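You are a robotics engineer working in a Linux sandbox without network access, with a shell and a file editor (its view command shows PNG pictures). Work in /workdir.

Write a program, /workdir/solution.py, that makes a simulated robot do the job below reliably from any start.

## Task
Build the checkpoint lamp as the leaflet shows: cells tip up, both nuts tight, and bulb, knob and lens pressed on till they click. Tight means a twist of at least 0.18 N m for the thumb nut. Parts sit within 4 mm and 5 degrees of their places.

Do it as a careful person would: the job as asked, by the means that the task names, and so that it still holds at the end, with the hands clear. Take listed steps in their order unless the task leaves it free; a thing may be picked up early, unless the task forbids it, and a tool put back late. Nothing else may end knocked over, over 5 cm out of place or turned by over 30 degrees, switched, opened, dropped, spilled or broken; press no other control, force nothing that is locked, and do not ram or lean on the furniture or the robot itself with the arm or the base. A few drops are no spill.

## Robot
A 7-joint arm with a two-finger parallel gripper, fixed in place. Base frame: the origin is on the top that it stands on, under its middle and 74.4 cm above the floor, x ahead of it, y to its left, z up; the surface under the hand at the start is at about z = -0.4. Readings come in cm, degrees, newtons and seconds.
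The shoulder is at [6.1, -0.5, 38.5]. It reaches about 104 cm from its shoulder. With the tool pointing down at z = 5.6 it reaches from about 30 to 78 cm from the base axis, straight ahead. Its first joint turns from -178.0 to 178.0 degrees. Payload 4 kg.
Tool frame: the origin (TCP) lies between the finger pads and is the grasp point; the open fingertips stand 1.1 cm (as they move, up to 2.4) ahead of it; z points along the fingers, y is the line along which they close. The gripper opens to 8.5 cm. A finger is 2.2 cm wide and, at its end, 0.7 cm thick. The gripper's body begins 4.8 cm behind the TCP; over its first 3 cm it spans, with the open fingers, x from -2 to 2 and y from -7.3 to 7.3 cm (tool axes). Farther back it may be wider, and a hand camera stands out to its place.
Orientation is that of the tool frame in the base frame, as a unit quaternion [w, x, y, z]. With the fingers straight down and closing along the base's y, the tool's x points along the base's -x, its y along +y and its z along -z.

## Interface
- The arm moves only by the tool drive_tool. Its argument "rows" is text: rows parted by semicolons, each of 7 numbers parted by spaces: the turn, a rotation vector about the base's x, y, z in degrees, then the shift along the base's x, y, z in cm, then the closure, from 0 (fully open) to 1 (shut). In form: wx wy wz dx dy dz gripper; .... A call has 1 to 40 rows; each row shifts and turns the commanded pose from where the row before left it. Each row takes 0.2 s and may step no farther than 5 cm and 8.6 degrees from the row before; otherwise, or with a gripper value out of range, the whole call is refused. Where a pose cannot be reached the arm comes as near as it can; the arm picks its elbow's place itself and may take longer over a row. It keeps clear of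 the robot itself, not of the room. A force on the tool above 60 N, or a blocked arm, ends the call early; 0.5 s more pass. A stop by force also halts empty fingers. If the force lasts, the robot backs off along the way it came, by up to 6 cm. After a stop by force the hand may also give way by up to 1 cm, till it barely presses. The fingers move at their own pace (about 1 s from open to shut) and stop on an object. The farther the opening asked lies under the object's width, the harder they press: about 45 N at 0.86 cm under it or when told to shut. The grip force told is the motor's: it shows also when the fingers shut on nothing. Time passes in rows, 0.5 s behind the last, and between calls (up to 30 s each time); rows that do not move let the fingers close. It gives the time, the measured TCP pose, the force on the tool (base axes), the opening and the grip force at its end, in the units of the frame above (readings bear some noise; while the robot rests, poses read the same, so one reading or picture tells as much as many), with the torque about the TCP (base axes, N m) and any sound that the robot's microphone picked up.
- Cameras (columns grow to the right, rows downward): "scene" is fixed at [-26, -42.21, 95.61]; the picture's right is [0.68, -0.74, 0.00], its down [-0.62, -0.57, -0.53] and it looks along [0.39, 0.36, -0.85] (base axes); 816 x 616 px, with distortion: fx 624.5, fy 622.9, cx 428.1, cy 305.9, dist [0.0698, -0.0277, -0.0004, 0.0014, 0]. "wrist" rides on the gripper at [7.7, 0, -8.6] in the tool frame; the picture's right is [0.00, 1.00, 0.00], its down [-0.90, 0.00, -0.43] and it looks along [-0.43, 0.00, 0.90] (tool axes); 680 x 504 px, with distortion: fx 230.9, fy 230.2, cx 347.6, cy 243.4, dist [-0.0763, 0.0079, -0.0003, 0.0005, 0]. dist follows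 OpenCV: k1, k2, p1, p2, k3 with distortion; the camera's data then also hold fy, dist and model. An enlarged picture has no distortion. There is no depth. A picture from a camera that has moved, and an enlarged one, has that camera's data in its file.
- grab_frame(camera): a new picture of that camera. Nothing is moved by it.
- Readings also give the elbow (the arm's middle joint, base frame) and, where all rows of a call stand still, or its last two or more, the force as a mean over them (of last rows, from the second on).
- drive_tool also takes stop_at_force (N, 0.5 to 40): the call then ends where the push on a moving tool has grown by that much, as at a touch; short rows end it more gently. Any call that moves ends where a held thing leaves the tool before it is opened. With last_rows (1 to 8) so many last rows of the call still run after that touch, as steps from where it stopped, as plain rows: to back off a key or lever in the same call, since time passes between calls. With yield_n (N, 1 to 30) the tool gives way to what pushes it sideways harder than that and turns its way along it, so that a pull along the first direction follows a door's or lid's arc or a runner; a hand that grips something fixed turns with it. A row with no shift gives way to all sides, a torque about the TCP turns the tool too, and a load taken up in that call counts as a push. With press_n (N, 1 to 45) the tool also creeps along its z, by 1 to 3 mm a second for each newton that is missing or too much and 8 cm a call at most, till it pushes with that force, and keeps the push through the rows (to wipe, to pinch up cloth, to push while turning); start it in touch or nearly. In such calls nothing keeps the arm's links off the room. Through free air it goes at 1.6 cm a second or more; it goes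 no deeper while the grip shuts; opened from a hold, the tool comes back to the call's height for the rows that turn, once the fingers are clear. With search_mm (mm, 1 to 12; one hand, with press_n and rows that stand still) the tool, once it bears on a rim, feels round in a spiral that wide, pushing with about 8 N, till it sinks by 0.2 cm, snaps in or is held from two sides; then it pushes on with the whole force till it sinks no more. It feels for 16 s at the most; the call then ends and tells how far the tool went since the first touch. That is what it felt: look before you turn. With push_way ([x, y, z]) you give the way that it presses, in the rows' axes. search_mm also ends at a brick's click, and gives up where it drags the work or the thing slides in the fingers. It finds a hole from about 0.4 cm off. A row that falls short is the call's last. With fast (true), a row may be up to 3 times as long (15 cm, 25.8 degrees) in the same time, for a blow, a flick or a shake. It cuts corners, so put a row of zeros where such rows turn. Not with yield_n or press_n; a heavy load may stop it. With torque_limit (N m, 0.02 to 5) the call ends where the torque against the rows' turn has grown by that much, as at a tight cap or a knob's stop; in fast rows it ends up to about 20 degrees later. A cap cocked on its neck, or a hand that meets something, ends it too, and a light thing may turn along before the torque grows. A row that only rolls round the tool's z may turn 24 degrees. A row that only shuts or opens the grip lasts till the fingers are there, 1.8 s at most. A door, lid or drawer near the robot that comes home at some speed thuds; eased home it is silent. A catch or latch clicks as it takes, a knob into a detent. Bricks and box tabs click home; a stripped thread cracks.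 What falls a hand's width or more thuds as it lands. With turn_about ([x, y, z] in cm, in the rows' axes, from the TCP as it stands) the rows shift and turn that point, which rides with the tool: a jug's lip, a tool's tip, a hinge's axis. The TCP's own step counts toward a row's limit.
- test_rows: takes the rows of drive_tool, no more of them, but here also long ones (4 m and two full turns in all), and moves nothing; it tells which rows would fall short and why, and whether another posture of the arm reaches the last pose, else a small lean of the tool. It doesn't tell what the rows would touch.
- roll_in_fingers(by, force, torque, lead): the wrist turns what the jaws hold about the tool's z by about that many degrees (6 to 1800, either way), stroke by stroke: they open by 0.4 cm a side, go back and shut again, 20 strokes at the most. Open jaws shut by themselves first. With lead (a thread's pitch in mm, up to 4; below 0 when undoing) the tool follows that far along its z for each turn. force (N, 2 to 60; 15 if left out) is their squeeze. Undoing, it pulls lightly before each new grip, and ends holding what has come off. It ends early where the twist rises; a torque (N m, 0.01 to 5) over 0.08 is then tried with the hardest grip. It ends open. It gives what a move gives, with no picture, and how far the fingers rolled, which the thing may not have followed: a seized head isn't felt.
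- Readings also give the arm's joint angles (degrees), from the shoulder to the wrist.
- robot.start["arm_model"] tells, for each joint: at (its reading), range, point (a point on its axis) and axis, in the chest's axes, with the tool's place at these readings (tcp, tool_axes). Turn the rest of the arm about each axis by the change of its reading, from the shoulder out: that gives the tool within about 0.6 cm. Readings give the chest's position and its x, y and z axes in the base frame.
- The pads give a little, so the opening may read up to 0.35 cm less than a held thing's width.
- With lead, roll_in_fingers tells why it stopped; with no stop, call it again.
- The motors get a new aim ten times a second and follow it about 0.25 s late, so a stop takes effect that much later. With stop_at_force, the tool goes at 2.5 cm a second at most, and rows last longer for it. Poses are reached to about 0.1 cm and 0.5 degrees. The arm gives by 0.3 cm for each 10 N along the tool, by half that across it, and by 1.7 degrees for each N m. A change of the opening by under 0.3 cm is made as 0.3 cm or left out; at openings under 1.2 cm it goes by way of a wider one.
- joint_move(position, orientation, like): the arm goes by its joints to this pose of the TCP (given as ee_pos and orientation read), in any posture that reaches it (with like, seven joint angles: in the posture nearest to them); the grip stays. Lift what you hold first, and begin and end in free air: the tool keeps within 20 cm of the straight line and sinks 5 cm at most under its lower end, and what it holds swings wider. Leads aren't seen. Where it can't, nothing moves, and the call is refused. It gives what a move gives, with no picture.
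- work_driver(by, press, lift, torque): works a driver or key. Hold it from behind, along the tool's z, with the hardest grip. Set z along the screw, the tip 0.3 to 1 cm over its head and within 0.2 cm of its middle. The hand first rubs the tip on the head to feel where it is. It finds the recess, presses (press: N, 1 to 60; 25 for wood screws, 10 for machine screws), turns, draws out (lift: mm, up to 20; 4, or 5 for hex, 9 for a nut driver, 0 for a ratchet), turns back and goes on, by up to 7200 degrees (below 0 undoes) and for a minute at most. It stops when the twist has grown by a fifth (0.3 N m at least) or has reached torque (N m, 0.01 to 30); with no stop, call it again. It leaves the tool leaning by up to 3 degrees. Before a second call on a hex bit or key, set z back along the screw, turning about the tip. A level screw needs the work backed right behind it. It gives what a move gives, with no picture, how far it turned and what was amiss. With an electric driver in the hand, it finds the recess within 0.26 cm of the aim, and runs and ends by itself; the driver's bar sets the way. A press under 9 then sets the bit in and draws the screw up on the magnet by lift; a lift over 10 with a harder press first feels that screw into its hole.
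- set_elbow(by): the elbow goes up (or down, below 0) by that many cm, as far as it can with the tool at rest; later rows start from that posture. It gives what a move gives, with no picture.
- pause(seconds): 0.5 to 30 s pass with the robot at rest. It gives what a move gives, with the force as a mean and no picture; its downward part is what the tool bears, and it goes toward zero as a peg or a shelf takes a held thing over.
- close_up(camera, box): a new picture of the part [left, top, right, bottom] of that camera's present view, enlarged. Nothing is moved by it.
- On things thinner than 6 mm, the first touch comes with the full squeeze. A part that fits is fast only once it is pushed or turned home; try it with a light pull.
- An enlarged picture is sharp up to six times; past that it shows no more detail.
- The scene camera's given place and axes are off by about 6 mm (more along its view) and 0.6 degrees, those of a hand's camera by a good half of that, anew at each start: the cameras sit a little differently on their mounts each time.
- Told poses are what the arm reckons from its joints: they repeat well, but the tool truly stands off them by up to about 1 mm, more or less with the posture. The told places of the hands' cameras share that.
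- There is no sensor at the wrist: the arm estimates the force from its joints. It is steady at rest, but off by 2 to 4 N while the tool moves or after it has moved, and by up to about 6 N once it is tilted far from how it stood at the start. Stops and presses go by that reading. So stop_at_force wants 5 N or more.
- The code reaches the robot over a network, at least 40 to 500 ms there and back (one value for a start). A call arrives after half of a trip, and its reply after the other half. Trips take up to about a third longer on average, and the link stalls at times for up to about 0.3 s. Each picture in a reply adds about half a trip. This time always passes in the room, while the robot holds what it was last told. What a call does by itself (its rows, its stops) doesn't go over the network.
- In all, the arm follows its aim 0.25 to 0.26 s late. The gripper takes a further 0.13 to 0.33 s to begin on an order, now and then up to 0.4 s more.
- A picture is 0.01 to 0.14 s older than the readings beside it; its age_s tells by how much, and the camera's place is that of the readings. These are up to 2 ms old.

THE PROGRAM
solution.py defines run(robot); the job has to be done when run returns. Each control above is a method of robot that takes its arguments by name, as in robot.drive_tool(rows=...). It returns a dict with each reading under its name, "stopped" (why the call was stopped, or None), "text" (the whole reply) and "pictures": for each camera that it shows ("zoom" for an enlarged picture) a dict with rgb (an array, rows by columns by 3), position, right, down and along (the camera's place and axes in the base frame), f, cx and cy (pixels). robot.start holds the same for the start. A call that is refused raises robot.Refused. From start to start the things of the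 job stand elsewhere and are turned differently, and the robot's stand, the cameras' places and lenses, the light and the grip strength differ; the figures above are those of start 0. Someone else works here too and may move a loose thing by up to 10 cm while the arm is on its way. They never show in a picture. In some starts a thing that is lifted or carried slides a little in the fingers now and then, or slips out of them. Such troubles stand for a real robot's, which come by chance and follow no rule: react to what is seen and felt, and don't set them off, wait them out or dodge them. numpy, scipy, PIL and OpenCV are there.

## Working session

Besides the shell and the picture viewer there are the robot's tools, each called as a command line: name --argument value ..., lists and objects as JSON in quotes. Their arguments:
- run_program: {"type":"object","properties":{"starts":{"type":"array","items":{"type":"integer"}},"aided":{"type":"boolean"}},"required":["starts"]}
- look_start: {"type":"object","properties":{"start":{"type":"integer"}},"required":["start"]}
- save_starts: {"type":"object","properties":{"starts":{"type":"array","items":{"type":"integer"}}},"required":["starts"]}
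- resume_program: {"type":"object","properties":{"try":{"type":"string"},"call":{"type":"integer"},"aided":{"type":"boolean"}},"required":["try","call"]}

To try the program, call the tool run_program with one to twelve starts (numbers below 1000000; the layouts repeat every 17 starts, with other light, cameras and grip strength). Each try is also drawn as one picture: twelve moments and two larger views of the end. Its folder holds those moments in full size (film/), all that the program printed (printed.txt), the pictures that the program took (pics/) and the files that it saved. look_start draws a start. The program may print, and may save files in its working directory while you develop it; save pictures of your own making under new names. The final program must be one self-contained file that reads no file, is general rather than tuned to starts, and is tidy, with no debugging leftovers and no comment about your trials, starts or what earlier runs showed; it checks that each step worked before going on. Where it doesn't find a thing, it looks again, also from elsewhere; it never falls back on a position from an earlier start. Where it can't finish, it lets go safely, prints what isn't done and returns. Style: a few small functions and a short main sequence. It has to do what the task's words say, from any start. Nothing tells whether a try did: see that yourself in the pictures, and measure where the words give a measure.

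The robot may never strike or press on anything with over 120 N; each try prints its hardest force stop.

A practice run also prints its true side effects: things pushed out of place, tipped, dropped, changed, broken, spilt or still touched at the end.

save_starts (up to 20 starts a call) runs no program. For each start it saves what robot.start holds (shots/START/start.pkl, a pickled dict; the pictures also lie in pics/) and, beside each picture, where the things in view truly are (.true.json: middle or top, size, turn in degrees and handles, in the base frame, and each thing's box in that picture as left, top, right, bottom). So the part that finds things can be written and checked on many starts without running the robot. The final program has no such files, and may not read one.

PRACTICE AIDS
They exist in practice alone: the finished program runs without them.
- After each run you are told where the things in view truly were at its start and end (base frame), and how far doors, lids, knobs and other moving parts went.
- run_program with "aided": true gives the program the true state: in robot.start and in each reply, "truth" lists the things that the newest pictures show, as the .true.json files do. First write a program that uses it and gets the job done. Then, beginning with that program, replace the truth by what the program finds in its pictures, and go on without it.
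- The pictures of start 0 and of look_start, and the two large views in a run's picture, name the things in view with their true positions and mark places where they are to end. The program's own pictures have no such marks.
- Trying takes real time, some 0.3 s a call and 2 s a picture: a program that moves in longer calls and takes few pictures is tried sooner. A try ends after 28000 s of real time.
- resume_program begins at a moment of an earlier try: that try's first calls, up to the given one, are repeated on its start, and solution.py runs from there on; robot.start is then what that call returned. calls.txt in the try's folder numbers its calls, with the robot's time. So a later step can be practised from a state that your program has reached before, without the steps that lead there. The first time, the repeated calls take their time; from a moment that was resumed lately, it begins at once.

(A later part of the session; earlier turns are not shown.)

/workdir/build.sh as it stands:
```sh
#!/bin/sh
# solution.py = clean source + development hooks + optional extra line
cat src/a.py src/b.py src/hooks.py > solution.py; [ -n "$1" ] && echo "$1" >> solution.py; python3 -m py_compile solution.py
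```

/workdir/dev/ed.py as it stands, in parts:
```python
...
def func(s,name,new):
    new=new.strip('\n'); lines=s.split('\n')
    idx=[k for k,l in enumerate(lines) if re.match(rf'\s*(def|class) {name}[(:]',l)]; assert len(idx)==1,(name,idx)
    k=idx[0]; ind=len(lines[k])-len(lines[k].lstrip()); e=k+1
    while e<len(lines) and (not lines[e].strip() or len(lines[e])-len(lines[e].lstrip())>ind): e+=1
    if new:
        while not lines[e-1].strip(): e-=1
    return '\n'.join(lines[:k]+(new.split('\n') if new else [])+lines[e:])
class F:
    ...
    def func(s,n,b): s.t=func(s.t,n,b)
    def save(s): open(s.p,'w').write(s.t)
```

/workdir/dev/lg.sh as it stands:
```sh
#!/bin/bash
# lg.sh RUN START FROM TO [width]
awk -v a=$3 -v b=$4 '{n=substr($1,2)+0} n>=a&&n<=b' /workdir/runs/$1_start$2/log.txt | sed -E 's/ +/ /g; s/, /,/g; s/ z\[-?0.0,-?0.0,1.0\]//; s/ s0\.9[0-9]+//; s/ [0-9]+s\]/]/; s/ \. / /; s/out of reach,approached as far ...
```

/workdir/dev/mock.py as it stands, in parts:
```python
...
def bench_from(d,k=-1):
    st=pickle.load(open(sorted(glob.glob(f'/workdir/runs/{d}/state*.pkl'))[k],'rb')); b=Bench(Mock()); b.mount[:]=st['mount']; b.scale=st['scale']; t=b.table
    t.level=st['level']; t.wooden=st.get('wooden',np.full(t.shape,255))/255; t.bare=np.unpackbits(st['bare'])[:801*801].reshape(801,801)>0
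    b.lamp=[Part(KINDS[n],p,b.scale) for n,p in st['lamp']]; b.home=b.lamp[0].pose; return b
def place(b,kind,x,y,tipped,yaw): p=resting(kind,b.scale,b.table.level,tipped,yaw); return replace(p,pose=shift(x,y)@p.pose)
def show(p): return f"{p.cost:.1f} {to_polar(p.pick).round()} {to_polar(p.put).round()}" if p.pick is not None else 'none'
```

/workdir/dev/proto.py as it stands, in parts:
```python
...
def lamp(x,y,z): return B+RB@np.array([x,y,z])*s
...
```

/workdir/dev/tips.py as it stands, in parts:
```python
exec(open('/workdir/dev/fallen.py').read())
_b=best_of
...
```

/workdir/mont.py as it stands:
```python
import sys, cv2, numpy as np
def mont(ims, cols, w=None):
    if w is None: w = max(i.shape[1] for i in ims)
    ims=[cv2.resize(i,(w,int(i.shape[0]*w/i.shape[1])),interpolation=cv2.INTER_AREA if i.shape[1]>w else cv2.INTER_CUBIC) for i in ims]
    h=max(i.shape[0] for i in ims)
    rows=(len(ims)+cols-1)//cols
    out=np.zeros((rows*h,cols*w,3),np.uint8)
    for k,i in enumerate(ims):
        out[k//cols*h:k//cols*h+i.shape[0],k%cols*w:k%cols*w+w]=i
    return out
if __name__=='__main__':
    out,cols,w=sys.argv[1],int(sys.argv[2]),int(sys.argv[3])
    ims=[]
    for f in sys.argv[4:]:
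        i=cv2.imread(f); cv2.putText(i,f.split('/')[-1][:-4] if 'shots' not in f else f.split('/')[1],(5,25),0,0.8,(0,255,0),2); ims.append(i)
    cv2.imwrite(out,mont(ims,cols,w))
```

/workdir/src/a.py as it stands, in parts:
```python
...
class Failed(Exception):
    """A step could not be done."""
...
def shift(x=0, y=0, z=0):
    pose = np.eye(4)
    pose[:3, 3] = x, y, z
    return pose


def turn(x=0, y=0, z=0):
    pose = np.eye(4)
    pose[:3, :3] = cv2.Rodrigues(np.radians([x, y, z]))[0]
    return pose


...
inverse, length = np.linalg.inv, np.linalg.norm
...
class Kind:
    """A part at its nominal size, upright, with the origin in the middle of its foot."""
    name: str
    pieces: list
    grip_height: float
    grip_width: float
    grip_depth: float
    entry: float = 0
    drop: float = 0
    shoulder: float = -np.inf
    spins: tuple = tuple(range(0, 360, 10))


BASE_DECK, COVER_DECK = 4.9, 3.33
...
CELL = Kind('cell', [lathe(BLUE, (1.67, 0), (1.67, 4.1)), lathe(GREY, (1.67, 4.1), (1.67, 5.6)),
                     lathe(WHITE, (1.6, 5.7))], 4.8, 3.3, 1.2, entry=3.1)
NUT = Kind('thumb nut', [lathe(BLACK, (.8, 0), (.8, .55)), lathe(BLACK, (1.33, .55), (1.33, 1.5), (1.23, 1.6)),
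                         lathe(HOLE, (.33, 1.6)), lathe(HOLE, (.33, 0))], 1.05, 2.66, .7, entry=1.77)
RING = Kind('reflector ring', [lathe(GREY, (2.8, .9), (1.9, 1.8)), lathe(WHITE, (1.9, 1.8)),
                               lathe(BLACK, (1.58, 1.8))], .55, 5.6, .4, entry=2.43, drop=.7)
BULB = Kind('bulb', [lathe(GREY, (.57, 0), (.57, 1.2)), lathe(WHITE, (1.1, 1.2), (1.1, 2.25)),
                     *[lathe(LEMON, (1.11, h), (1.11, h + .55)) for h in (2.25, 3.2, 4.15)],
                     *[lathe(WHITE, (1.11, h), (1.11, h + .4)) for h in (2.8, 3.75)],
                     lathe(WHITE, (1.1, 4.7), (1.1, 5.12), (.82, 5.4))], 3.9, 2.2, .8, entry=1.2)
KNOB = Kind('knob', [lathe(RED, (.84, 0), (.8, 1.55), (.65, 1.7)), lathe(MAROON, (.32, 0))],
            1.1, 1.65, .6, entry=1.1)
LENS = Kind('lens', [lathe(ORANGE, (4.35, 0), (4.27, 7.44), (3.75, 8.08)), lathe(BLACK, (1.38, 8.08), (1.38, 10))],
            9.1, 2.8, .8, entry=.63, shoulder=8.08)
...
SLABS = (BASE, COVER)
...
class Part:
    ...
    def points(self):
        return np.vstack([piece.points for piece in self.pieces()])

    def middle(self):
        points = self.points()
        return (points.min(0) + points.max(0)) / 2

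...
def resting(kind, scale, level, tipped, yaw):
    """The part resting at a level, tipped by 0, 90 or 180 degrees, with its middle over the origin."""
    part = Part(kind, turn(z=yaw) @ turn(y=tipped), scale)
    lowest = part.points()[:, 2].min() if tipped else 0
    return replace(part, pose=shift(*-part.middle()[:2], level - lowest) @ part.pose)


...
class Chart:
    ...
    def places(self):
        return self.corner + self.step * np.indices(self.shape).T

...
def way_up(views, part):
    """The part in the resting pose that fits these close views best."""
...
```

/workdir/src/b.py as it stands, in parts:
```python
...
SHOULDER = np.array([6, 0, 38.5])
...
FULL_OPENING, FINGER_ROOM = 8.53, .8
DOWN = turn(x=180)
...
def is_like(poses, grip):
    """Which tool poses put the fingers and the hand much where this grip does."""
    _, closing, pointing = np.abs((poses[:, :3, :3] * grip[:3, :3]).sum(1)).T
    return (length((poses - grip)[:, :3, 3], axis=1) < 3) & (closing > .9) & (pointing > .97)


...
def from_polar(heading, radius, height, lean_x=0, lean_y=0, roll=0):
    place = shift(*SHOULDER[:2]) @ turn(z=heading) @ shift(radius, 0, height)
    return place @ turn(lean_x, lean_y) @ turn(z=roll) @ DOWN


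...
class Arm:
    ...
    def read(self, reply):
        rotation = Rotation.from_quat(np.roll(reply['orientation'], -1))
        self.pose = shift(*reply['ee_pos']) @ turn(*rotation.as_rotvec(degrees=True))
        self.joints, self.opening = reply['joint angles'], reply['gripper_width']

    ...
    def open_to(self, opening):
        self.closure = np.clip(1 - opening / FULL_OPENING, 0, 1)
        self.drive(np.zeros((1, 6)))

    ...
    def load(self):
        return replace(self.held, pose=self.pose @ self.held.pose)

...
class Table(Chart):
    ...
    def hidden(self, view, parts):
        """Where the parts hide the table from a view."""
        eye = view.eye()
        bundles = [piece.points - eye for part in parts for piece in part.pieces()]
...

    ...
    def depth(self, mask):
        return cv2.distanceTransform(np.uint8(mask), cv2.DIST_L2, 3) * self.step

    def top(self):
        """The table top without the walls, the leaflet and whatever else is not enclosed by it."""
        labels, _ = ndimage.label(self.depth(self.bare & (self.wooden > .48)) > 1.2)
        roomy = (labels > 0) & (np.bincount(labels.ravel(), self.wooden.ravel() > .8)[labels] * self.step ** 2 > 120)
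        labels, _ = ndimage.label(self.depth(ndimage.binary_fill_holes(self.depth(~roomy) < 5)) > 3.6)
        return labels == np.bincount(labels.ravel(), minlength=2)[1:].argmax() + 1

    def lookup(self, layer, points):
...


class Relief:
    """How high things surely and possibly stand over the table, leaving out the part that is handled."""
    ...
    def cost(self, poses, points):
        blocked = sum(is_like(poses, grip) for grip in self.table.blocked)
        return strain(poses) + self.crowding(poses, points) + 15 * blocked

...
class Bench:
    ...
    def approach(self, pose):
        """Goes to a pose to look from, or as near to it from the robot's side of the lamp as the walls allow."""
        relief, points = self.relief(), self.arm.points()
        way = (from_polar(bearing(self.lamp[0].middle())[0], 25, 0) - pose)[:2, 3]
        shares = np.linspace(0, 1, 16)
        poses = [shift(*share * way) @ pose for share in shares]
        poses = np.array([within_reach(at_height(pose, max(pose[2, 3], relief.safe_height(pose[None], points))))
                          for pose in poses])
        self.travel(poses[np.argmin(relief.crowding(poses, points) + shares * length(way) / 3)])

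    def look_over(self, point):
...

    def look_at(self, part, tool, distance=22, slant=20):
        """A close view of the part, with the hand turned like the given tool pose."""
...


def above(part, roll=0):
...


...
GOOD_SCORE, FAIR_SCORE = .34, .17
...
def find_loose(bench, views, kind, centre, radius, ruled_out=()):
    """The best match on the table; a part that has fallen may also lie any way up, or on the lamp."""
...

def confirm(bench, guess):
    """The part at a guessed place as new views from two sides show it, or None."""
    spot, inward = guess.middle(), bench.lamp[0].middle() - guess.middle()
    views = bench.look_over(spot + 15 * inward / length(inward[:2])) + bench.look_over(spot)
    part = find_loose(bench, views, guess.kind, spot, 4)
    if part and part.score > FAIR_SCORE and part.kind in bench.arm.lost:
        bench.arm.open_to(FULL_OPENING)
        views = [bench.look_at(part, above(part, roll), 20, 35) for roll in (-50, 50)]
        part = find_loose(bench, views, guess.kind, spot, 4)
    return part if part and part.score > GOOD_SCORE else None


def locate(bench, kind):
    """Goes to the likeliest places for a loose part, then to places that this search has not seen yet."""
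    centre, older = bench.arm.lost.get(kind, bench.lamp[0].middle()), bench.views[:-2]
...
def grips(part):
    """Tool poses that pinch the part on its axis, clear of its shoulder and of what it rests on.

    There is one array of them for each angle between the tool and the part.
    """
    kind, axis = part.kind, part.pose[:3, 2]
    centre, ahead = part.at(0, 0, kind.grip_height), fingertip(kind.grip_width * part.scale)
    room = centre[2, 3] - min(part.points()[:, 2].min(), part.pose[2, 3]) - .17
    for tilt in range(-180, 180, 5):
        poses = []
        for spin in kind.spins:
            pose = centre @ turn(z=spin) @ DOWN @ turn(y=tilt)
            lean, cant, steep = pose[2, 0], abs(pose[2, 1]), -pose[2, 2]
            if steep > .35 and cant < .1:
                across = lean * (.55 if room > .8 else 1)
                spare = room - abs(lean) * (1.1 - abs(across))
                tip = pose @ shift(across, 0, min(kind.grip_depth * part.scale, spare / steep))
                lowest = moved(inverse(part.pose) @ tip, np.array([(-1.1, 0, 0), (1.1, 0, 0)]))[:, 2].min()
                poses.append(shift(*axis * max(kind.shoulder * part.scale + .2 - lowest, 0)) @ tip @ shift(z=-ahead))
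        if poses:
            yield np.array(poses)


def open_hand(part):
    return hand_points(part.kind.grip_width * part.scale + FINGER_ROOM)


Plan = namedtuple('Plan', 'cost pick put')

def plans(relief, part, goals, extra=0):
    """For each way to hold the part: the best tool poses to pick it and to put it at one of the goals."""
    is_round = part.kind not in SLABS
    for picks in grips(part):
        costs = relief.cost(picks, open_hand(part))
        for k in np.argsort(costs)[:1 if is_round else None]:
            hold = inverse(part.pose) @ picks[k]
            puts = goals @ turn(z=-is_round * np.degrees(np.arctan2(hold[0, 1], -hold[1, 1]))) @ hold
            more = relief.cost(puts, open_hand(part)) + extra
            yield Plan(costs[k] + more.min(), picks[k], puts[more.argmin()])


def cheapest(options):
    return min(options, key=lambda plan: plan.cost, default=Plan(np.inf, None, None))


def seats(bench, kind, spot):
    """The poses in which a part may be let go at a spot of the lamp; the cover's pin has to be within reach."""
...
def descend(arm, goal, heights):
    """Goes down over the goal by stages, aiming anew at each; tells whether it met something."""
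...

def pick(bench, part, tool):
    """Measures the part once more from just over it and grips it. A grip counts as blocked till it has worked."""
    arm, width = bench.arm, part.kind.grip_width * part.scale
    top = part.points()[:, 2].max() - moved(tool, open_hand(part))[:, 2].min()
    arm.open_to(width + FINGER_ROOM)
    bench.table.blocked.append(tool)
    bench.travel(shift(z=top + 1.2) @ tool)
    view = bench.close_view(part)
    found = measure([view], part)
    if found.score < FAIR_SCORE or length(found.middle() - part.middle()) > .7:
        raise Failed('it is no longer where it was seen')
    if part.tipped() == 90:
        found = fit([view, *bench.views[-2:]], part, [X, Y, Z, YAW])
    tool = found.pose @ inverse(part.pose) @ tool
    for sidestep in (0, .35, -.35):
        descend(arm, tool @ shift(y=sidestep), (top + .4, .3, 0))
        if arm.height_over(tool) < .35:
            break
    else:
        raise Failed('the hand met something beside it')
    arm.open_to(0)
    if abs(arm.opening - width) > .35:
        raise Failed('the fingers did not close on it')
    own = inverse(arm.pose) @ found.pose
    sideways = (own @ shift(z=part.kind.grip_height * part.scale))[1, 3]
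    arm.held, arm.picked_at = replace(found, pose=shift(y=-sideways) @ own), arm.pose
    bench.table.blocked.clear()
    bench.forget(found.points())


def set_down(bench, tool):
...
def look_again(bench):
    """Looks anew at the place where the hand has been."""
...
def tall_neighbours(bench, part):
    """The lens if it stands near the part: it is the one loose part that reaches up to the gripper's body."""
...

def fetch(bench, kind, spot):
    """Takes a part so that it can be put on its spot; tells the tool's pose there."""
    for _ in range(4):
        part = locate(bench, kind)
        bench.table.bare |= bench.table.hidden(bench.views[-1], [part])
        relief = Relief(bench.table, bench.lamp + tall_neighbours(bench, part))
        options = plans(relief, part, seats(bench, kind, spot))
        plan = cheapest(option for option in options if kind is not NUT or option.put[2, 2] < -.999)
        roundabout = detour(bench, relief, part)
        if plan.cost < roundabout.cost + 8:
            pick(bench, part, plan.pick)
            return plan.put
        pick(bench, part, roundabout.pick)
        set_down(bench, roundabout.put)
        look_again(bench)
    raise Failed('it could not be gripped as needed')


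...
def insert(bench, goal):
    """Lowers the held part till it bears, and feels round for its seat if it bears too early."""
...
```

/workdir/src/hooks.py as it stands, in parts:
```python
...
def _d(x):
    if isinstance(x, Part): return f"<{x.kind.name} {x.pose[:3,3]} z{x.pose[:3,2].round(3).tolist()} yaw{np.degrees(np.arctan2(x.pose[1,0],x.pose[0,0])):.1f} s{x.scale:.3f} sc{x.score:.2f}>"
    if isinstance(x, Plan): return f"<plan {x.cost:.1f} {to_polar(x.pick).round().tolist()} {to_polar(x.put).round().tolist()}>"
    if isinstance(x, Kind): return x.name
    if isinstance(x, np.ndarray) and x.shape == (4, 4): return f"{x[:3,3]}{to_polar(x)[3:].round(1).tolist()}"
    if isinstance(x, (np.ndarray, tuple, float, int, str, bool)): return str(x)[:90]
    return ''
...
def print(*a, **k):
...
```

View /workdir/m.png

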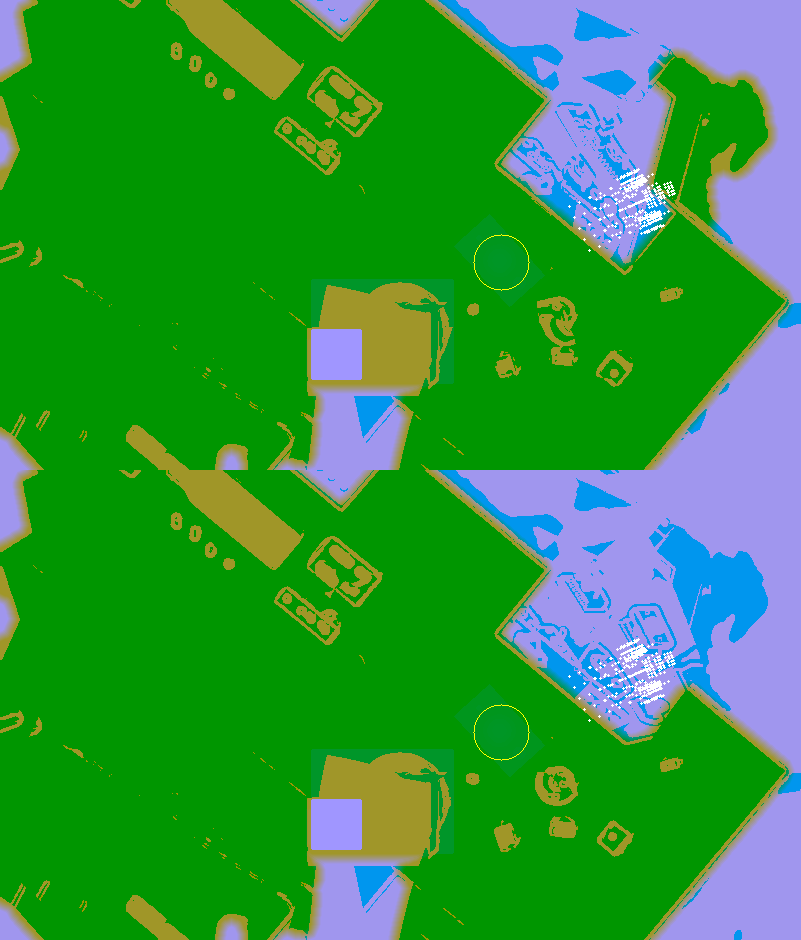

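```bash
cd /workdir && dev/lg.sh 020 103 525 610 170 | grep -v -E "fit <|joint" | head -75; ls runs/020_start103/*bulb*
```

```text
[525] measure reflector ring score 0.57
[525] inspect -> 
[525] ==== install bulb real 1350 cpu 265
[525] find_loose bulb -> <bulb [ 32.32 -29.94 0.77] z[-0.999,0.051,0.0] yaw177.1 sc0.46>
[531] find_loose bulb -> <bulb [ 32.33 -29.94 0.77] z[-0.998,0.059,0.0] yaw176.6 sc0.49>
[531] locate bulb -> <bulb [ 32.33 -29.94 0.77] z[-0.998,0.059,0.0] yaw176.6 sc0.49>
[531] LOCATED bulb tipped 90 score 0.49 true plug-in bulb tilt 90 off [ 0.09 -0.03 -0.07]
[531] find_loose lens -> <lens [ 14.95 -27.54 -0.26] yaw0.0 sc0.50>
[531] cheapest -> <plan 21.5 [-53.0,37.0,3.0,19.0,-16.0,50.0] [-2.0,30.0,13.0,57.0,30.0,-62.0]>
[531] cheapest -> <plan 7.6 [-53.0,37.0,2.0,-4.0,3.0,49.0] [-36.0,56.0,2.0,-1.0,5.0,6.0]>
[532] drive 1 [24.83,-23.51,30.02] F [1.3,-1.2,0.4] Tz 0.23 w 2.83 q [-51,4,1,124,0,48,0] 
[535] drive 10 stop_a=10 [28.79,-29.74,5.46] F [1.8,-1.6,0.4] Tz 0.31 w 2.83 q [-49,48,2,117,8,19,39] 
[536] measure bulb score 0.38
[537] drive 5 stop_a=6 [28.85,-29.8,4.65] F [1.8,-1.6,1.7] Tz 0.24 w 2.83 q [-48,49,2,117,8,18,39] 
[538] drive 10 stop_a=6 [28.81,-29.8,4.16] F [2.3,-1.3,1.3] Tz 0.17 w 2.87 q [-48,50,2,117,8,16,39] STOP 5: TOUCH
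[539] drive 8 stop_a=6 [28.82,-29.83,4.16] F [1.8,-1.5,0.9] Tz 0.29 w 2.83 q [-48,50,2,117,8,16,39] STOP 3: TOUCH
[540] drive 3 stop_a=6 [28.71,-30.14,4.58] F [0.8,-1.5,0.3] Tz 0.06 w 2.83 q [-49,49,2,116,8,18,39] 
[541] drive 10 stop_a=6 [28.73,-30.13,4.19] F [1.0,-1.3,1.7] Tz 0.28 w 2.87 q [-49,50,2,116,8,18,39] STOP 5: TOUCH
[542] drive 8 stop_a=6 [28.74,-30.14,4.19] F [1.6,-2.0,1.2] Tz 0.11 w 2.87 q [-49,50,2,116,8,18,39] STOP 3: TOUCH
[543] drive 5 stop_a=6 [28.79,-29.43,4.55] F [2.1,-1.6,0.5] Tz 0.16 w 2.83 q [-48,49,2,118,8,16,39] 
[544] drive 10 stop_a=6 [28.81,-29.43,4.17] F [1.7,-1.9,0.8] Tz 0.22 w 2.87 q [-48,50,2,118,8,16,38] STOP 5: TOUCH
[545] drive 8 stop_a=6 [28.81,-29.45,4.17] F [1.5,-1.5,1.6] Tz 0.17 w 2.83 q [-48,50,2,118,8,16,38] STOP 3: TOUCH
[545] pick FAILED the hand met something beside it
[545] PRINT bulb: the hand met something beside it
[546] drive 1 [28.75,-29.39,4.16] F [1.8,-1.8,1.0] Tz 0.2 w 3.64 q [-48,50,2,118,8,16,39] 
[547] drive 4 [28.77,-29.4,15.06] F [1.6,-0.3,-0.7] Tz 0.08 w 3.64 q [-50,34,-1,117,7,32,40] 
[554] sight_lamp -> 
[554] recover -> 
[554] ==== install bulb real 1412 cpu 278
[554] find_loose bulb -> <bulb [ 32.32 -29.98 0.77] z[-1.0,0.022,0.0] yaw178.7 sc0.51>
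[560] find_loose bulb -> <bulb [ 32.34 -29.91 0.77] z[-1.0,0.009,0.0] yaw179.5 sc0.51>
[560] locate bulb -> <bulb [ 32.34 -29.91 0.77] z[-1.0,0.009,0.0] yaw179.5 sc0.51>
[560] LOCATED bulb tipped 90 score 0.51 true plug-in bulb tilt 90 off [ 0.08 -0.02 -0.07]
[560] find_loose lens -> <lens [ 14.94 -27.53 -0.26] yaw0.0 sc0.50>
[560] cheapest -> <plan 15.0 [-53.0,37.0,3.0,20.0,-15.0,53.0] [-2.0,30.0,13.0,57.0,30.0,-62.0]>
[560] cheapest -> <plan 6.7 [-53.0,37.0,2.0,8.0,-6.0,52.0] [-36.0,56.0,2.0,1.0,-10.0,6.0]>
[561] drive 1 [24.79,-23.66,29.97] F [1.8,-0.1,0.6] Tz 0.14 w 2.83 q [-51,5,1,124,0,48,0] 
[564] drive 10 stop_a=10 [28.51,-29.89,5.47] F [1.4,-0.9,0.4] Tz 0.31 w 2.83 q [-69,48,-11,126,-24,2,85] 
[565] measure bulb score 0.35
[566] drive 5 stop_a=6 [28.47,-29.89,4.63] F [1.9,0.0,-0.2] Tz 0.19 w 2.83 q [-68,49,-11,126,-24,0,85] 
[567] drive 10 stop_a=6 [28.46,-29.89,4.23] F [1.0,-0.4,1.2] Tz 0.32 w 2.83 q [-69,50,-12,126,-24,-1,85] STOP 4: TOUCH
[568] drive 8 stop_a=6 [28.46,-29.92,4.23] F [0.9,-0.7,1.1] Tz 0.26 w 2.83 q [-69,50,-12,126,-24,-1,85] STOP 3: TOUCH
[569] drive 3 stop_a=6 [28.48,-30.24,4.59] F [1.2,-1.7,0.6] Tz 0.08 w 2.83 q [-69,50,-12,126,-24,1,85] 
[570] drive 10 stop_a=6 [28.48,-30.32,4.23] F [1.8,-2.0,1.0] Tz 0.25 w 2.83 q [-70,50,-12,125,-23,0,85] STOP 5: TOUCH
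[571] drive 8 stop_a=6 [28.48,-30.33,4.23] F [1.6,-0.7,1.3] Tz 0.23 w 2.83 q [-70,50,-12,125,-23,0,85] STOP 3: TOUCH
[572] drive 5 stop_a=6 [28.53,-29.53,4.64] F [2.2,-1.6,0.7] Tz 0.1 w 2.83 q [-68,49,-11,126,-24,0,84] 
[573] drive 10 stop_a=6 [28.5,-29.59,4.23] F [1.5,-1.4,1.6] Tz 0.26 w 2.83 q [-68,50,-11,126,-24,0,84] STOP 5: TOUCH
[574] drive 8 stop_a=6 [28.52,-29.63,4.23] F [2.1,-1.0,1.2] Tz 0.13 w 2.83 q [-68,50,-11,126,-24,0,84] STOP 3: TOUCH
[574] pick FAILED the hand met something beside it
[574] PRINT bulb: the hand met something beside it
[575] drive 1 [28.46,-29.55,4.22] F [2.6,-1.2,0.7] Tz 0.09 w 3.67 q [-68,50,-11,126,-23,0,84] 
[576] drive 4 [28.48,-29.53,15.26] F [1.6,-1.2,0.2] Tz 0.21 w 3.67 q [-62,31,-3,126,-21,20,78] 
[583] sight_lamp -> 
[583] recover -> 
[583] ==== install bulb real 1471 cpu 291
[583] find_loose bulb -> <bulb [ 32.35 -29.95 0.77] z[-1.0,0.009,0.0] yaw179.5 sc0.50>
[589] find_loose bulb -> <bulb [ 32.32 -29.92 0.77] z[-1.0,0.011,0.0] yaw179.4 sc0.51>
[589] locate bulb -> <bulb [ 32.32 -29.92 0.77] z[-1.0,0.011,0.0] yaw179.4 sc0.51>
[589] LOCATED bulb tipped 90 score 0.51 true plug-in bulb tilt 90 off [ 0.09 -0.02 -0.07]
[589] find_loose lens -> <lens [ 14.94 -27.54 -0.26] yaw0.0 sc0.49>
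[589] cheapest -> <plan 14.9 [-53.0,37.0,3.0,20.0,-15.0,53.0] [-2.0,30.0,13.0,57.0,30.0,-62.0]>
[589] cheapest -> <plan 6.8 [-52.0,38.0,3.0,-16.0,12.0,52.0] [-36.0,57.0,3.0,8.0,18.0,-24.0]>
[590] drive 1 [24.85,-23.62,29.96] F [1.3,-0.5,0.0] Tz 0.08 w 2.87 q [-51,5,1,124,0,47,1] 
[593] drive 10 stop_a=10 [29.14,-29.87,5.63] F [2.3,-1.9,0.7] Tz 0.33 w 2.87 q [-40,53,2,106,18,38,26] 
[594] measure bulb score 0.31
[595] drive 5 stop_a=6 [29.1,-29.94,4.68] F [1.7,-1.2,0.9] Tz 0.33 w 2.87 q [-41,54,2,105,18,37,26] 
[596] drive 10 stop_a=6 [29.11,-29.99,4.31] F [1.8,-1.1,1.6] Tz 0.22 w 2.87 q [-40,54,3,105,18,37,25] STOP 5: TOUCH
[597] drive 8 stop_a=6 [29.12,-29.98,4.31] F [2.3,-1.6,1.4] Tz 0.16 w 2.87 q [-40,54,3,105,18,37,25] STOP 3: TOUCH
[598] drive 3 stop_a=6 [29.14,-30.22,4.75] F [2.6,-1.4,-0.3] Tz 0.07 w 2.87 q [-41,54,2,105,18,38,26] 
[599] drive 10 stop_a=6 [29.17,-30.28,4.33] F [2.8,-0.2,1.0] Tz 0.22 w 2.87 q [-40,55,3,105,18,37,25] STOP 5: TOUCH
[600] drive 8 stop_a=6 [29.18,-30.27,4.33] F [3.1,-0.8,0.6] Tz 0.18 w 2.87 q [-40,55,3,105,18,37,25] STOP 3: TOUCH
[601] drive 5 stop_a=6 [29.11,-29.52,4.67] F [1.7,-2.2,1.5] Tz 0.1 w 2.87 q [-39,54,3,106,18,37,25] 
[602] drive 10 stop_a=6 [29.1,-29.61,4.3] F [2.4,-0.7,4.4] Tz 0.31 w 2.87 q [-39,54,3,106,18,36,24] STOP 5: TOUCH
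[603] drive 8 stop_a=6 [29.13,-29.59,4.31] F [2.5,-1.0,1.5] Tz 0.25 w 2.87 q [-39,55,3,105,18,37,24] STOP 3: TOUCH
[603] pick FAILED the hand met something beside it
runs/020_start103/fit0531_bulb.jpg
runs/020_start103/fit0536_bulb.jpg
runs/020_start103/fit0560_bulb.jpg
runs/020_start103/fit0565_bulb.jpg
runs/020_start103/fit0589_bulb.jpg
runs/020_start103/fit0594_bulb.jpg
runs/020_start103/fit0618_bulb.jpg
runs/020_start103/fit0624_bulb.jpg
runs/020_start103/fit0650_bulb.jpg
runs/020_start103/fit0655_bulb.jpg
runs/020_start103/fit0679_bulb.jpg
runs/020_start103/fit0684_bulb.jpg
runs/020_start103/fit0708_bulb.jpg
runs/020_start103/fit0713_bulb.jpg
runs/020_start103/fit0737_bulb.jpg
runs/020_start103/fit0742_bulb.jpg
runs/020_start103/map0525_bulb.png
runs/020_start103/map0554_bulb.png
runs/020_start103/map0583_bulb.png
runs/020_start103/map0612_bulb.png
runs/020_start103/map0644_bulb.png
runs/020_start103/map0673_bulb.png
runs/020_start103/map0702_bulb.png
runs/020_start103/map0731_bulb.png
```

```bash
cd /workdir && python3 mont.py m.png 2 600 runs/020_start103/fit0531_bulb.jpg runs/020_start103/fit0536_bulb.jpg runs/020_start103/fit0742_bulb.jpg shots/1/pics/000_scene.png; python3 - <<'E'
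import json,glob
for f in glob.glob('/workdir/shots/1/pics/*.true.json'):
    for t in json.load(open(f)):
        if 'bulb' in t['name'] or 'lens' in t['name']: print(t)
E
```

```text
Traceback (most recent call last):
  File "<stdin>", line 4, in <module>
TypeError: string indices must be integers, not 'str'
```

View /workdir/m.png

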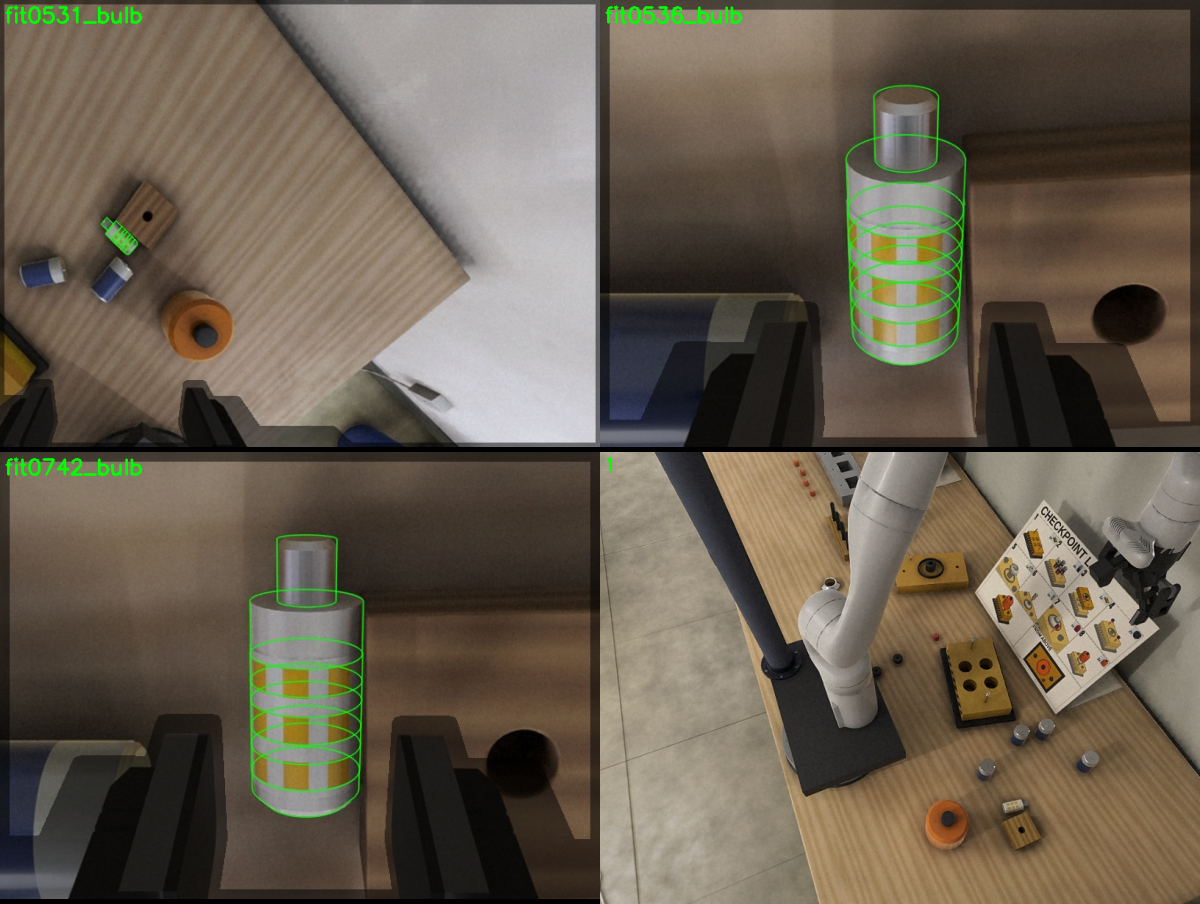

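```bash
cd /workdir && python3 - <<'E'
import json,glob,numpy as np
f=glob.glob('/workdir/shots/1/pics/*.true.json'); d=json.load(open(f[0])); print(type(d), list(d)[:5])
for s in list(range(18)):
    T={}
    for f in glob.glob(f'/workdir/shots/{s}/pics/*.true.json'):
        d=json.load(open(f)); 
        for t in (d['things'] if 'things' in d else list(d.values())[0]): T[t['name']]=t
    if s==1: print(list(T))
    b=T.get('plug-in bulb'); k=[t for n,t in T.items() if 'block' in n]
    print(s, b and (b['centre'],b['yaw']), k and (k[0]['centre'],k[0]['size'],k[0]['yaw']))
E
python3 mont.py m.png 2 600 $(ls runs/018_start1/fit*bulb* | head -2) $(ls runs/017_start1/fit*bulb* | head -2)
```

```text
<class 'dict'> ['time_s', 'things']
0 ([1.6, -27.9, 0.6], 34.0) []
['lamp base', 'lamp cell', 'lamp cover', 'reflector ring', 'thumb nut', 'plug-in bulb', 'amber lens', 'switch knob', 'leaflet']
1 ([29.9, -29.0, 0.7], -10.0) []
2 ([54.0, -17.5, 0.4], -94.0) ([66.4, -24.1, 0.4], [5.6, 5.6, 2.1], -43.0)
3 ([28.3, 18.1, 0.7], 20.0) ([30.5, 0.5, 2.5], [5.8, 5.8, 2.1], -87.0)
4 ([13.7, -40.5, 0.4], -16.0) ([18.2, -52.8, 0.4], [6.0, 6.0, 2.2], -105.0)
5 ([35.5, -15.5, 0.2], 76.0) []
6 ([45.3, -12.2, 0.2], 80.0) ([31.0, -2.0, 0.2], [5.7, 5.7, 2.1], -87.0)
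7 ([13.1, -34.8, 0.3], -88.0) []
8 ([23.5, -50.6, 0.8], 96.0) []
9 ([35.3, -26.1, 0.5], 125.0) []
10 ([42.9, -2.1, 1.0], 64.0) ([30.7, -9.4, 1.0], [5.8, 5.8, 2.1], -89.0)
11 ([26.9, -13.1, 0.9], 132.0) ([37.7, -24.6, 0.9], [5.8, 5.8, 2.1], -76.0)
12 ([2.4, -27.0, 0.9], 123.0) ([17.5, -49.3, 0.9], [5.8, 5.8, 2.1], -102.0)
13 ([38.6, -27.3, 1.0], 110.0) []
14 ([9.2, -69.6, 0.6], -73.0) []
15 ([58.1, 29.5, 0.7], 59.0) []
16 ([18.3, -22.4, 0.1], -39.0) ([28.1, -38.9, 0.1], [5.7, 5.7, 2.1], -93.0)
17 ([1.6, -27.9, 0.6], 34.0) ([19.9, -45.3, 0.6], [5.6, 5.6, 2.1], -98.0)ls: cannot access 'runs/017_start1/fit*bulb*': No such file or directory
```

View /workdir/m.png

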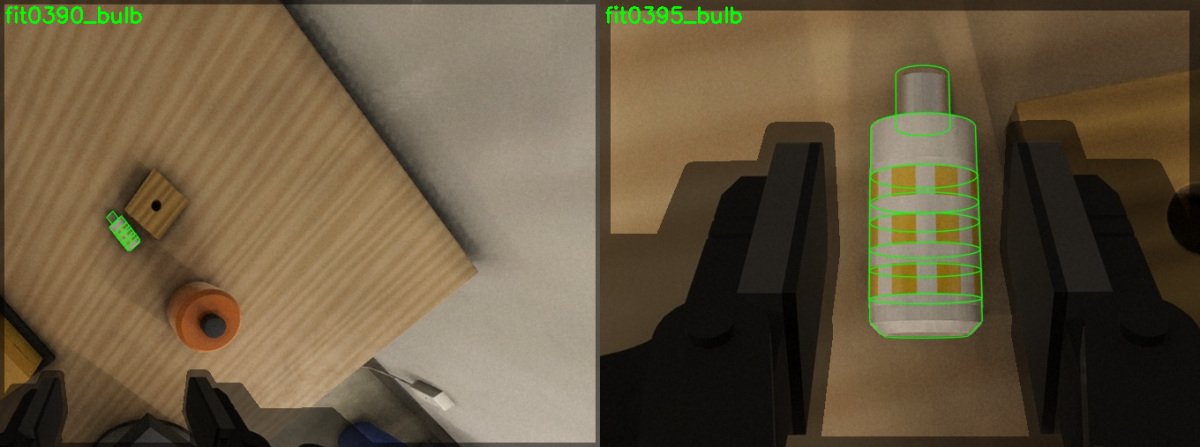

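```bash
cd /workdir
python3 - <<'E'
import sys; sys.path.insert(0,'/workdir/dev'); from ed import *
a=F('a')
a.sub("    spins: tuple = tuple(range(0, 360, 10))\n","    spins: tuple = tuple(range(0, 360, 10))\n    endwise: bool = False\n")
a.save()
b=F('b')
b.func('is_like','''
def similarity(poses, grip):
    """For each tool pose: 1 if it puts the fingers much where this grip does, 2 if it leans like it too."""
    _, closing, pointing = np.abs((poses[:, :3, :3] * grip[:3, :3]).sum(1)).T
    return (length((poses - grip)[:, :3, 3], axis=1) < 3) * (closing > .9) * (1 + (pointing > .97))
''')
b.sub("sum(is_like(poses, grip) for","sum(similarity(poses, grip) for")
b.sub("+ 15 * blocked","+ 9 * blocked")
b.sub("""        roomy = (labels > 0) & (np.bincount(labels.ravel(), self.wooden.ravel() > .8)[labels] * self.step ** 2 > 120)
""","""        surely = (self.wooden > .8) & (length(self.places() - SHOULDER[:2], axis=2) < 55)
        roomy = (labels > 0) & (np.bincount(labels.ravel(), surely.ravel())[labels] * self.step ** 2 > 120)
""")
b.sub("shares * length(way) / 3)","shares * length(way) / 8)")
b.func('confirm','''
def confirm(bench, guess):
    """The part at a guessed place as new views from two sides show it, or None."""
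    spot, inward = guess.middle(), bench.lamp[0].middle() - guess.middle()
    views = bench.look_over(spot + 15 * inward / length(inward[:2])) + bench.look_over(spot)
    part = find_loose(bench, views, guess.kind, spot, 4)
    if not part or part.score < GOOD_SCORE:
        return None
    if part.kind in (NUT, KNOB) and part.kind in bench.arm.lost:
        bench.arm.open_to(FULL_OPENING)
        closer = way_up([bench.look_at(part, above(part, roll), 20, 35) for roll in (-50, 50)], part)
        return closer if closer.score > GOOD_SCORE else part
    return part
''')
b.sub("pose = centre @ turn(z=spin) @ DOWN @ turn(y=tilt)","pose = centre @ turn(x=90 * kind.endwise) @ turn(z=spin) @ DOWN @ turn(y=tilt)")
b.sub('''def open_hand(part):''','''def by_its_ends(part):
    """The same part, to be gripped along its axis."""
    size = max(piece.points[:, 2].max() for piece in part.kind.pieces)
    return replace(part, kind=replace(part.kind, grip_height=size / 2, grip_width=size, spins=(0, 180), endwise=True))


def open_hand(part):''')
b.sub("'cost pick put')","'cost part pick put')")
b.sub("is_round = part.kind not in SLABS\n","is_round = part.kind not in SLABS and not part.kind.endwise\n")
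b.sub("Plan(costs[k] + more.min(), picks[k]","Plan(costs[k] + more.min(), part, picks[k]")
b.sub("Plan(np.inf, None, None))","Plan(np.inf, None, None, None))")
b.func('detour','''
def detour(bench, relief, part, tipped, price):
    """A plan that sets the part down in the open, tipped by that much, so that it can be gripped better."""
    table, radius = bench.table, length(part.points() - part.middle(), axis=1).max()
    spots = np.array([from_polar(*polar, 0)[:3, 3] for polar in product(range(-100, 76, 8), range(32, 60, 5))])
    room = table.lookup(table.depth(relief.likely < table.level + .5), spots) - radius
    way = length(spots - part.middle(), axis=1) + length(spots - bench.lamp[0].middle(), axis=1)
    rests = [resting(part.kind, part.scale, table.level, tipped, yaw).pose for yaw in range(0, 360, 15)]
    goals = np.array([shift(*spot) @ rest for spot in spots for rest in rests])
    extra = np.repeat(way / 15 - np.minimum(room, 6) + 10 * np.maximum(1 - room, 0), len(rests))
    if tipped == 90:
        regrip = shift(z=part.kind.grip_height) @ turn(z=180) @ DOWN @ turn(y=-45) @ shift(z=-2)
        extra += relief.cost(goals @ regrip, open_hand(part))
    best = np.argsort(extra)[:144]
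    goals, extra = goals[best], extra[best] - extra.min()
    if tipped:
        goals, extra = np.vstack([goals, goals @ turn(z=180)]), np.tile(extra, 2)
    return cheapest(plans(relief, part, goals, extra + price))


def detours(bench, relief, part):
    """The bulb cannot stand and stays on its side. A part on its head is laid on its side, the ring past it."""
    tipped = 90 if part.kind is BULB else 0 if part.tipped() < 180 else 70 if part.kind is RING else 90
    yield detour(bench, relief, part, tipped, price=8)
    if part.tipped() == 90 and part.kind is not LENS:
        yield detour(bench, relief, by_its_ends(part), 90, price=14 if part.kind is BULB else 22)


def direct_plan(bench, relief, part, spot):
    """The best plan that takes the part straight to its spot. Only cells and the bulb may be righted on the way."""
    may_lean = part.kind in (CELL, BULB) or not (part.kind is NUT or part.tipped())
    options = plans(relief, part, seats(bench, part.kind, spot))
    return cheapest(plan for plan in options if may_lean or plan.put[2, 2] < -.999)
''')
b.sub('''    for sidestep in (0, .35, -.35):
        descend(arm, tool @ shift(y=sidestep), (top + .4, .3, 0))
''','''    closing, flat = tool[:3, 1], np.cross(tool[:3, 1], (0, 0, 1))
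    for sidestep in (0 * flat, .35 * closing, -.35 * closing, .5 * flat, -.5 * flat):
        descend(arm, shift(*sidestep) @ tool, (top + .4, .3, 0))
''')
b.func('fetch','''
def fetch(bench, kind, spot):
    """Takes a part so that it can be put on its spot; tells the tool's pose there."""
    for _ in range(5):
        part = locate(bench, kind)
        bench.table.bare |= bench.table.hidden(bench.views[-1], [part])
        relief = Relief(bench.table, bench.lamp + tall_neighbours(bench, part))
        direct = direct_plan(bench, relief, part, spot)
        plan = cheapest([direct, *detours(bench, relief, part)])
        pick(bench, plan.part, plan.pick)
        if plan is direct:
            return plan.put
        set_down(bench, plan.put)
        look_again(bench)
    raise Failed('it could not be gripped as needed')
''')
b.save()
h=F('hooks')
h.sub('''if isinstance(x, Plan): return f"<plan {x.cost:.1f} {to_polar''','''if isinstance(x, Plan): return 'none' if x.pick is None else f"<plan {x.cost:.1f}{' ENDS' * x.part.kind.endwise} {to_polar''')
h.save()
E
cat > /tmp/p.py <<'E'
exec(open('/workdir/dev/mock.py').read())
b=bench_from('020_start118',1); r=b.relief()
for kind,spot in ((CELL,(2.8,2.7,1.8)),(BULB,(0,0,9)),(KNOB,(0,0,8))):
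  for (x,y) in ((5,-22),(10,-32),(25,-35),(10,-60)):
    for yaw in (0,90,180,270):
        p=place(b,kind,x,y,90,yaw); t=time.time()
        ds=[direct_plan(b,r,p,spot),*detours(b,r,p)]
        print(kind.name,x,y,yaw,[round(d.cost) for d in ds],show(ds[2]),'%.1fs'%(time.time()-t))
E
python3 /tmp/p.py; python3 mont.py m.png 3 400 runs/020_start108/fit0159_cell.jpg runs/020_start118/fit0096_cell.jpg runs/020_start103/fit0080_cell.jpg
```

```text
cell 5 -22 0 [115, 23, 23] 22.9 [-93.  22.   2.  -0.   5.   3.] [-92.  47.   2.  -5.   1.  77.] 2.8s
cell 5 -22 90 [131, 141, 29] 29.3 [-92.  22.   2. -25.  -1.  92.] [-92.  47.   2. -24.   6.  77.] 2.7s
cell 5 -22 180 [120, 28, 23] 23.0 [-93.  22.   2.  -0.   5.   3.] [-76.  52.   2.   5.   0. -89.] 2.8s
cell 5 -22 270 [113, 20, 29] 29.4 [-93.  22.   2.  20.   1. -87.] [-92.  47.   2. -19.   5.  77.] 2.8s
cell 10 -32 0 [124, 31, 38] 38.0 [-83.  32.   2.   1.  10.  -7.] [-92.  47.   2. -10.   2.  77.] 2.9s
cell 10 -32 90 [126, 131, 36] 35.9 [-83.  32.   2. -20.   3.  83.] [-92.  47.   2. -19.   5.  77.] 2.9s
cell 10 -32 180 [116, 23, 38] 37.9 [-83.  32.   2.   1.  10.  -7.] [ -76.   52.    2.   10.   -2. -104.] 2.7s
cell 10 -32 270 [114, 21, 36] 35.8 [-83.  32.   2. -20.   3.  83.] [ -76.   52.    2.   19.   -5. -104.] 2.8s
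cell 25 -35 0 [115, 21, 28] 28.4 [-61.  40.   2.  -2.  -4. -29.] [-76.  52.   2.   5.  -1.  76.] 2.8s
cell 25 -35 90 [19, 23, 27] 27.1 [-62.  40.   2.  -0.  -0.  62.] [-76.  52.   2.  -0.  -0.  76.] 2.8s
cell 25 -35 180 [117, 68, 28] 28.5 [-61.  40.   2.  -2.  -4. -29.] [-76.  52.   2.  -5.  -0. -89.] 2.7s
cell 25 -35 270 [117, 23, 27] 27.1 [-62.  40.   2.   0.  -0.  62.] [-76.  52.   2.  -0.   0. -89.] 2.8s
cell 10 -60 0 [51, 53, 52] 51.7 [-86.  60.   2.  -1. -10.  -4.] [-76.  52.   2.  10.  -2.  76.] 2.7s
cell 10 -60 90 [14, 21, 59] 59.0 [-86.  60.   2.  -0.  -0.  86.] [-76.  52.   2.  -0.  -0.  76.] 2.8s
cell 10 -60 180 [56, 59, 52] 51.8 [-86.  60.   2.  -1. -10.  -4.] [-76.  52.   2. -10.  -0. -89.] 2.7s
cell 10 -60 270 [158, 162, 59] 59.0 [-86.  60.   2.   0.  -0.  86.] [-76.  52.   2.  -0.   0. -89.] 2.8s
bulb 5 -22 0 [111, 15, 15] 15.0 [-93.  22.   1.  -0.   5.   3.] [-92.  47.   1.  -5.   1.  77.] 3.6s
bulb 5 -22 90 [121, 11, 21] 21.4 [-92.  22.   2. -25.  -1.  92.] [-92.  47.   2. -24.   6.  77.] 3.6s
bulb 5 -22 180 [116, 17, 15] 15.0 [-93.  22.   1.  -0.   5.   3.] [-76.  52.   1.   5.   0. -89.] 3.5s
bulb 5 -22 270 [110, 13, 21] 21.4 [-92.  22.   2. -25.  -1.  92.] [ -76.   52.    2.   24.   -6. -104.] 3.6s
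bulb 10 -32 0 [121, 27, 30] 29.6 [-83.  33.   2.   2.  20.  -7.] [-92.  47.   2. -19.   5.  77.] 3.8s
bulb 10 -32 90 [124, 26, 30] 29.5 [-84.  32.   2.  25.  -3. -96.] [ -76.   52.    2.   24.   -6. -104.] 3.7s
bulb 10 -32 180 [113, 13, 29] 29.5 [-83.  33.   2.   2.  20.  -7.] [ -76.   52.    2.   19.   -5. -104.] 3.6s
bulb 10 -32 270 [114, 16, 30] 29.6 [-84.  32.   2.  25.  -3. -96.] [-92.  47.   2. -24.   6.  77.] 3.5s
bulb 25 -35 0 [110, 14, 21] 20.9 [-62.  40.   1.  -0.   0. -28.] [-76.  47.   1.  -0.  -0.  61.] 3.6s
bulb 25 -35 90 [11, 11, 19] 19.2 [-62.  40.   1.  -0.  -0.  62.] [-76.  47.   1.  -0.  -0.  61.] 3.7s
bulb 25 -35 180 [109, 12, 21] 20.9 [-62.  40.   1.  -0.  -0. -28.] [-76.  52.   1.  -0.   0. -89.] 3.6s
bulb 25 -35 270 [114, 15, 19] 19.1 [-62.  40.   1.   0.  -0.  62.] [-76.  52.   1.  -0.   0. -89.] 3.5s
bulb 10 -60 0 [43, 42, 44] 44.0 [-86.  60.   2.  -1. -10.  -4.] [-76.  52.   2.  10.  -2.  76.] 3.5s
bulb 10 -60 90 [21, 30, 51] 51.3 [-86.  60.   1.  -0.  -0.  86.] [-76.  52.   1.  -0.  -0.  76.] 3.5s
bulb 10 -60 180 [48, 42, 44] 44.1 [-86.  60.   2.  -1. -10.  -4.] [-76.  52.   2. -10.  -0. -89.] 3.5s
bulb 10 -60 270 [151, 45, 51] 51.2 [-86.  60.   1.   0.  -0.  86.] [-76.  52.   1.  -0.   0. -89.] 3.5sTraceback (most recent call last):
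  File "/tmp/p.py", line 8, in <module>
    print(kind.name,x,y,yaw,[round(d.cost) for d in ds],show(ds[2]),'%.1fs'%(time.time()-t))
                             ~~~~~^^^^^^^^
OverflowError: cannot convert float infinity to integer
```

View /workdir/m.png

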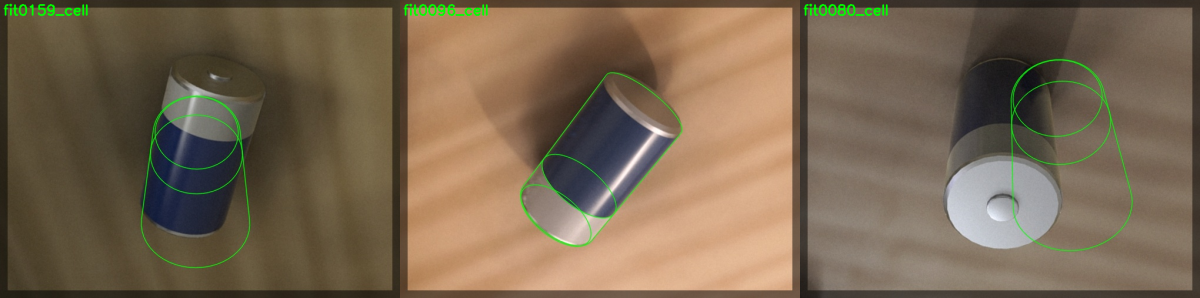

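```bash
cd /workdir && python3 - <<'E'
import sys; sys.path.insert(0,'/workdir/dev'); from ed import *
b=F('b')
b.sub("price=14 if part.kind is BULB else 22","price=14 if part.kind is BULB else 30")
b.func('fetch','''
def fetch(bench, kind, spot):
    """Takes a part so that it can be put on its spot; tells the tool's pose there."""
    for detours_made in range(5):
        part = locate(bench, kind)
        bench.table.bare |= bench.table.hidden(bench.views[-1], [part])
        relief = Relief(bench.table, bench.lamp + tall_neighbours(bench, part))
        direct, roundabout = direct_plan(bench, relief, part, spot), cheapest(detours(bench, relief, part))
        if direct.cost < roundabout.cost + 20 * detours_made:
            pick(bench, part, direct.pick)
            return direct.put
        pick(bench, roundabout.part, roundabout.pick)
        set_down(bench, roundabout.put)
        look_again(bench)
    raise Failed('it could not be gripped as needed')
''')
b.save()
E
./build.sh; python3 -c "print([(l,204+l) for l in (1,3,6,10,16,2,4,5,7,12,14,0)])"
```

```text
[(1, 205), (3, 207), (6, 210), (10, 214), (16, 220), (2, 206), (4, 208), (5, 209), (7, 211), (12, 216), (14, 218), (0, 204)]
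```

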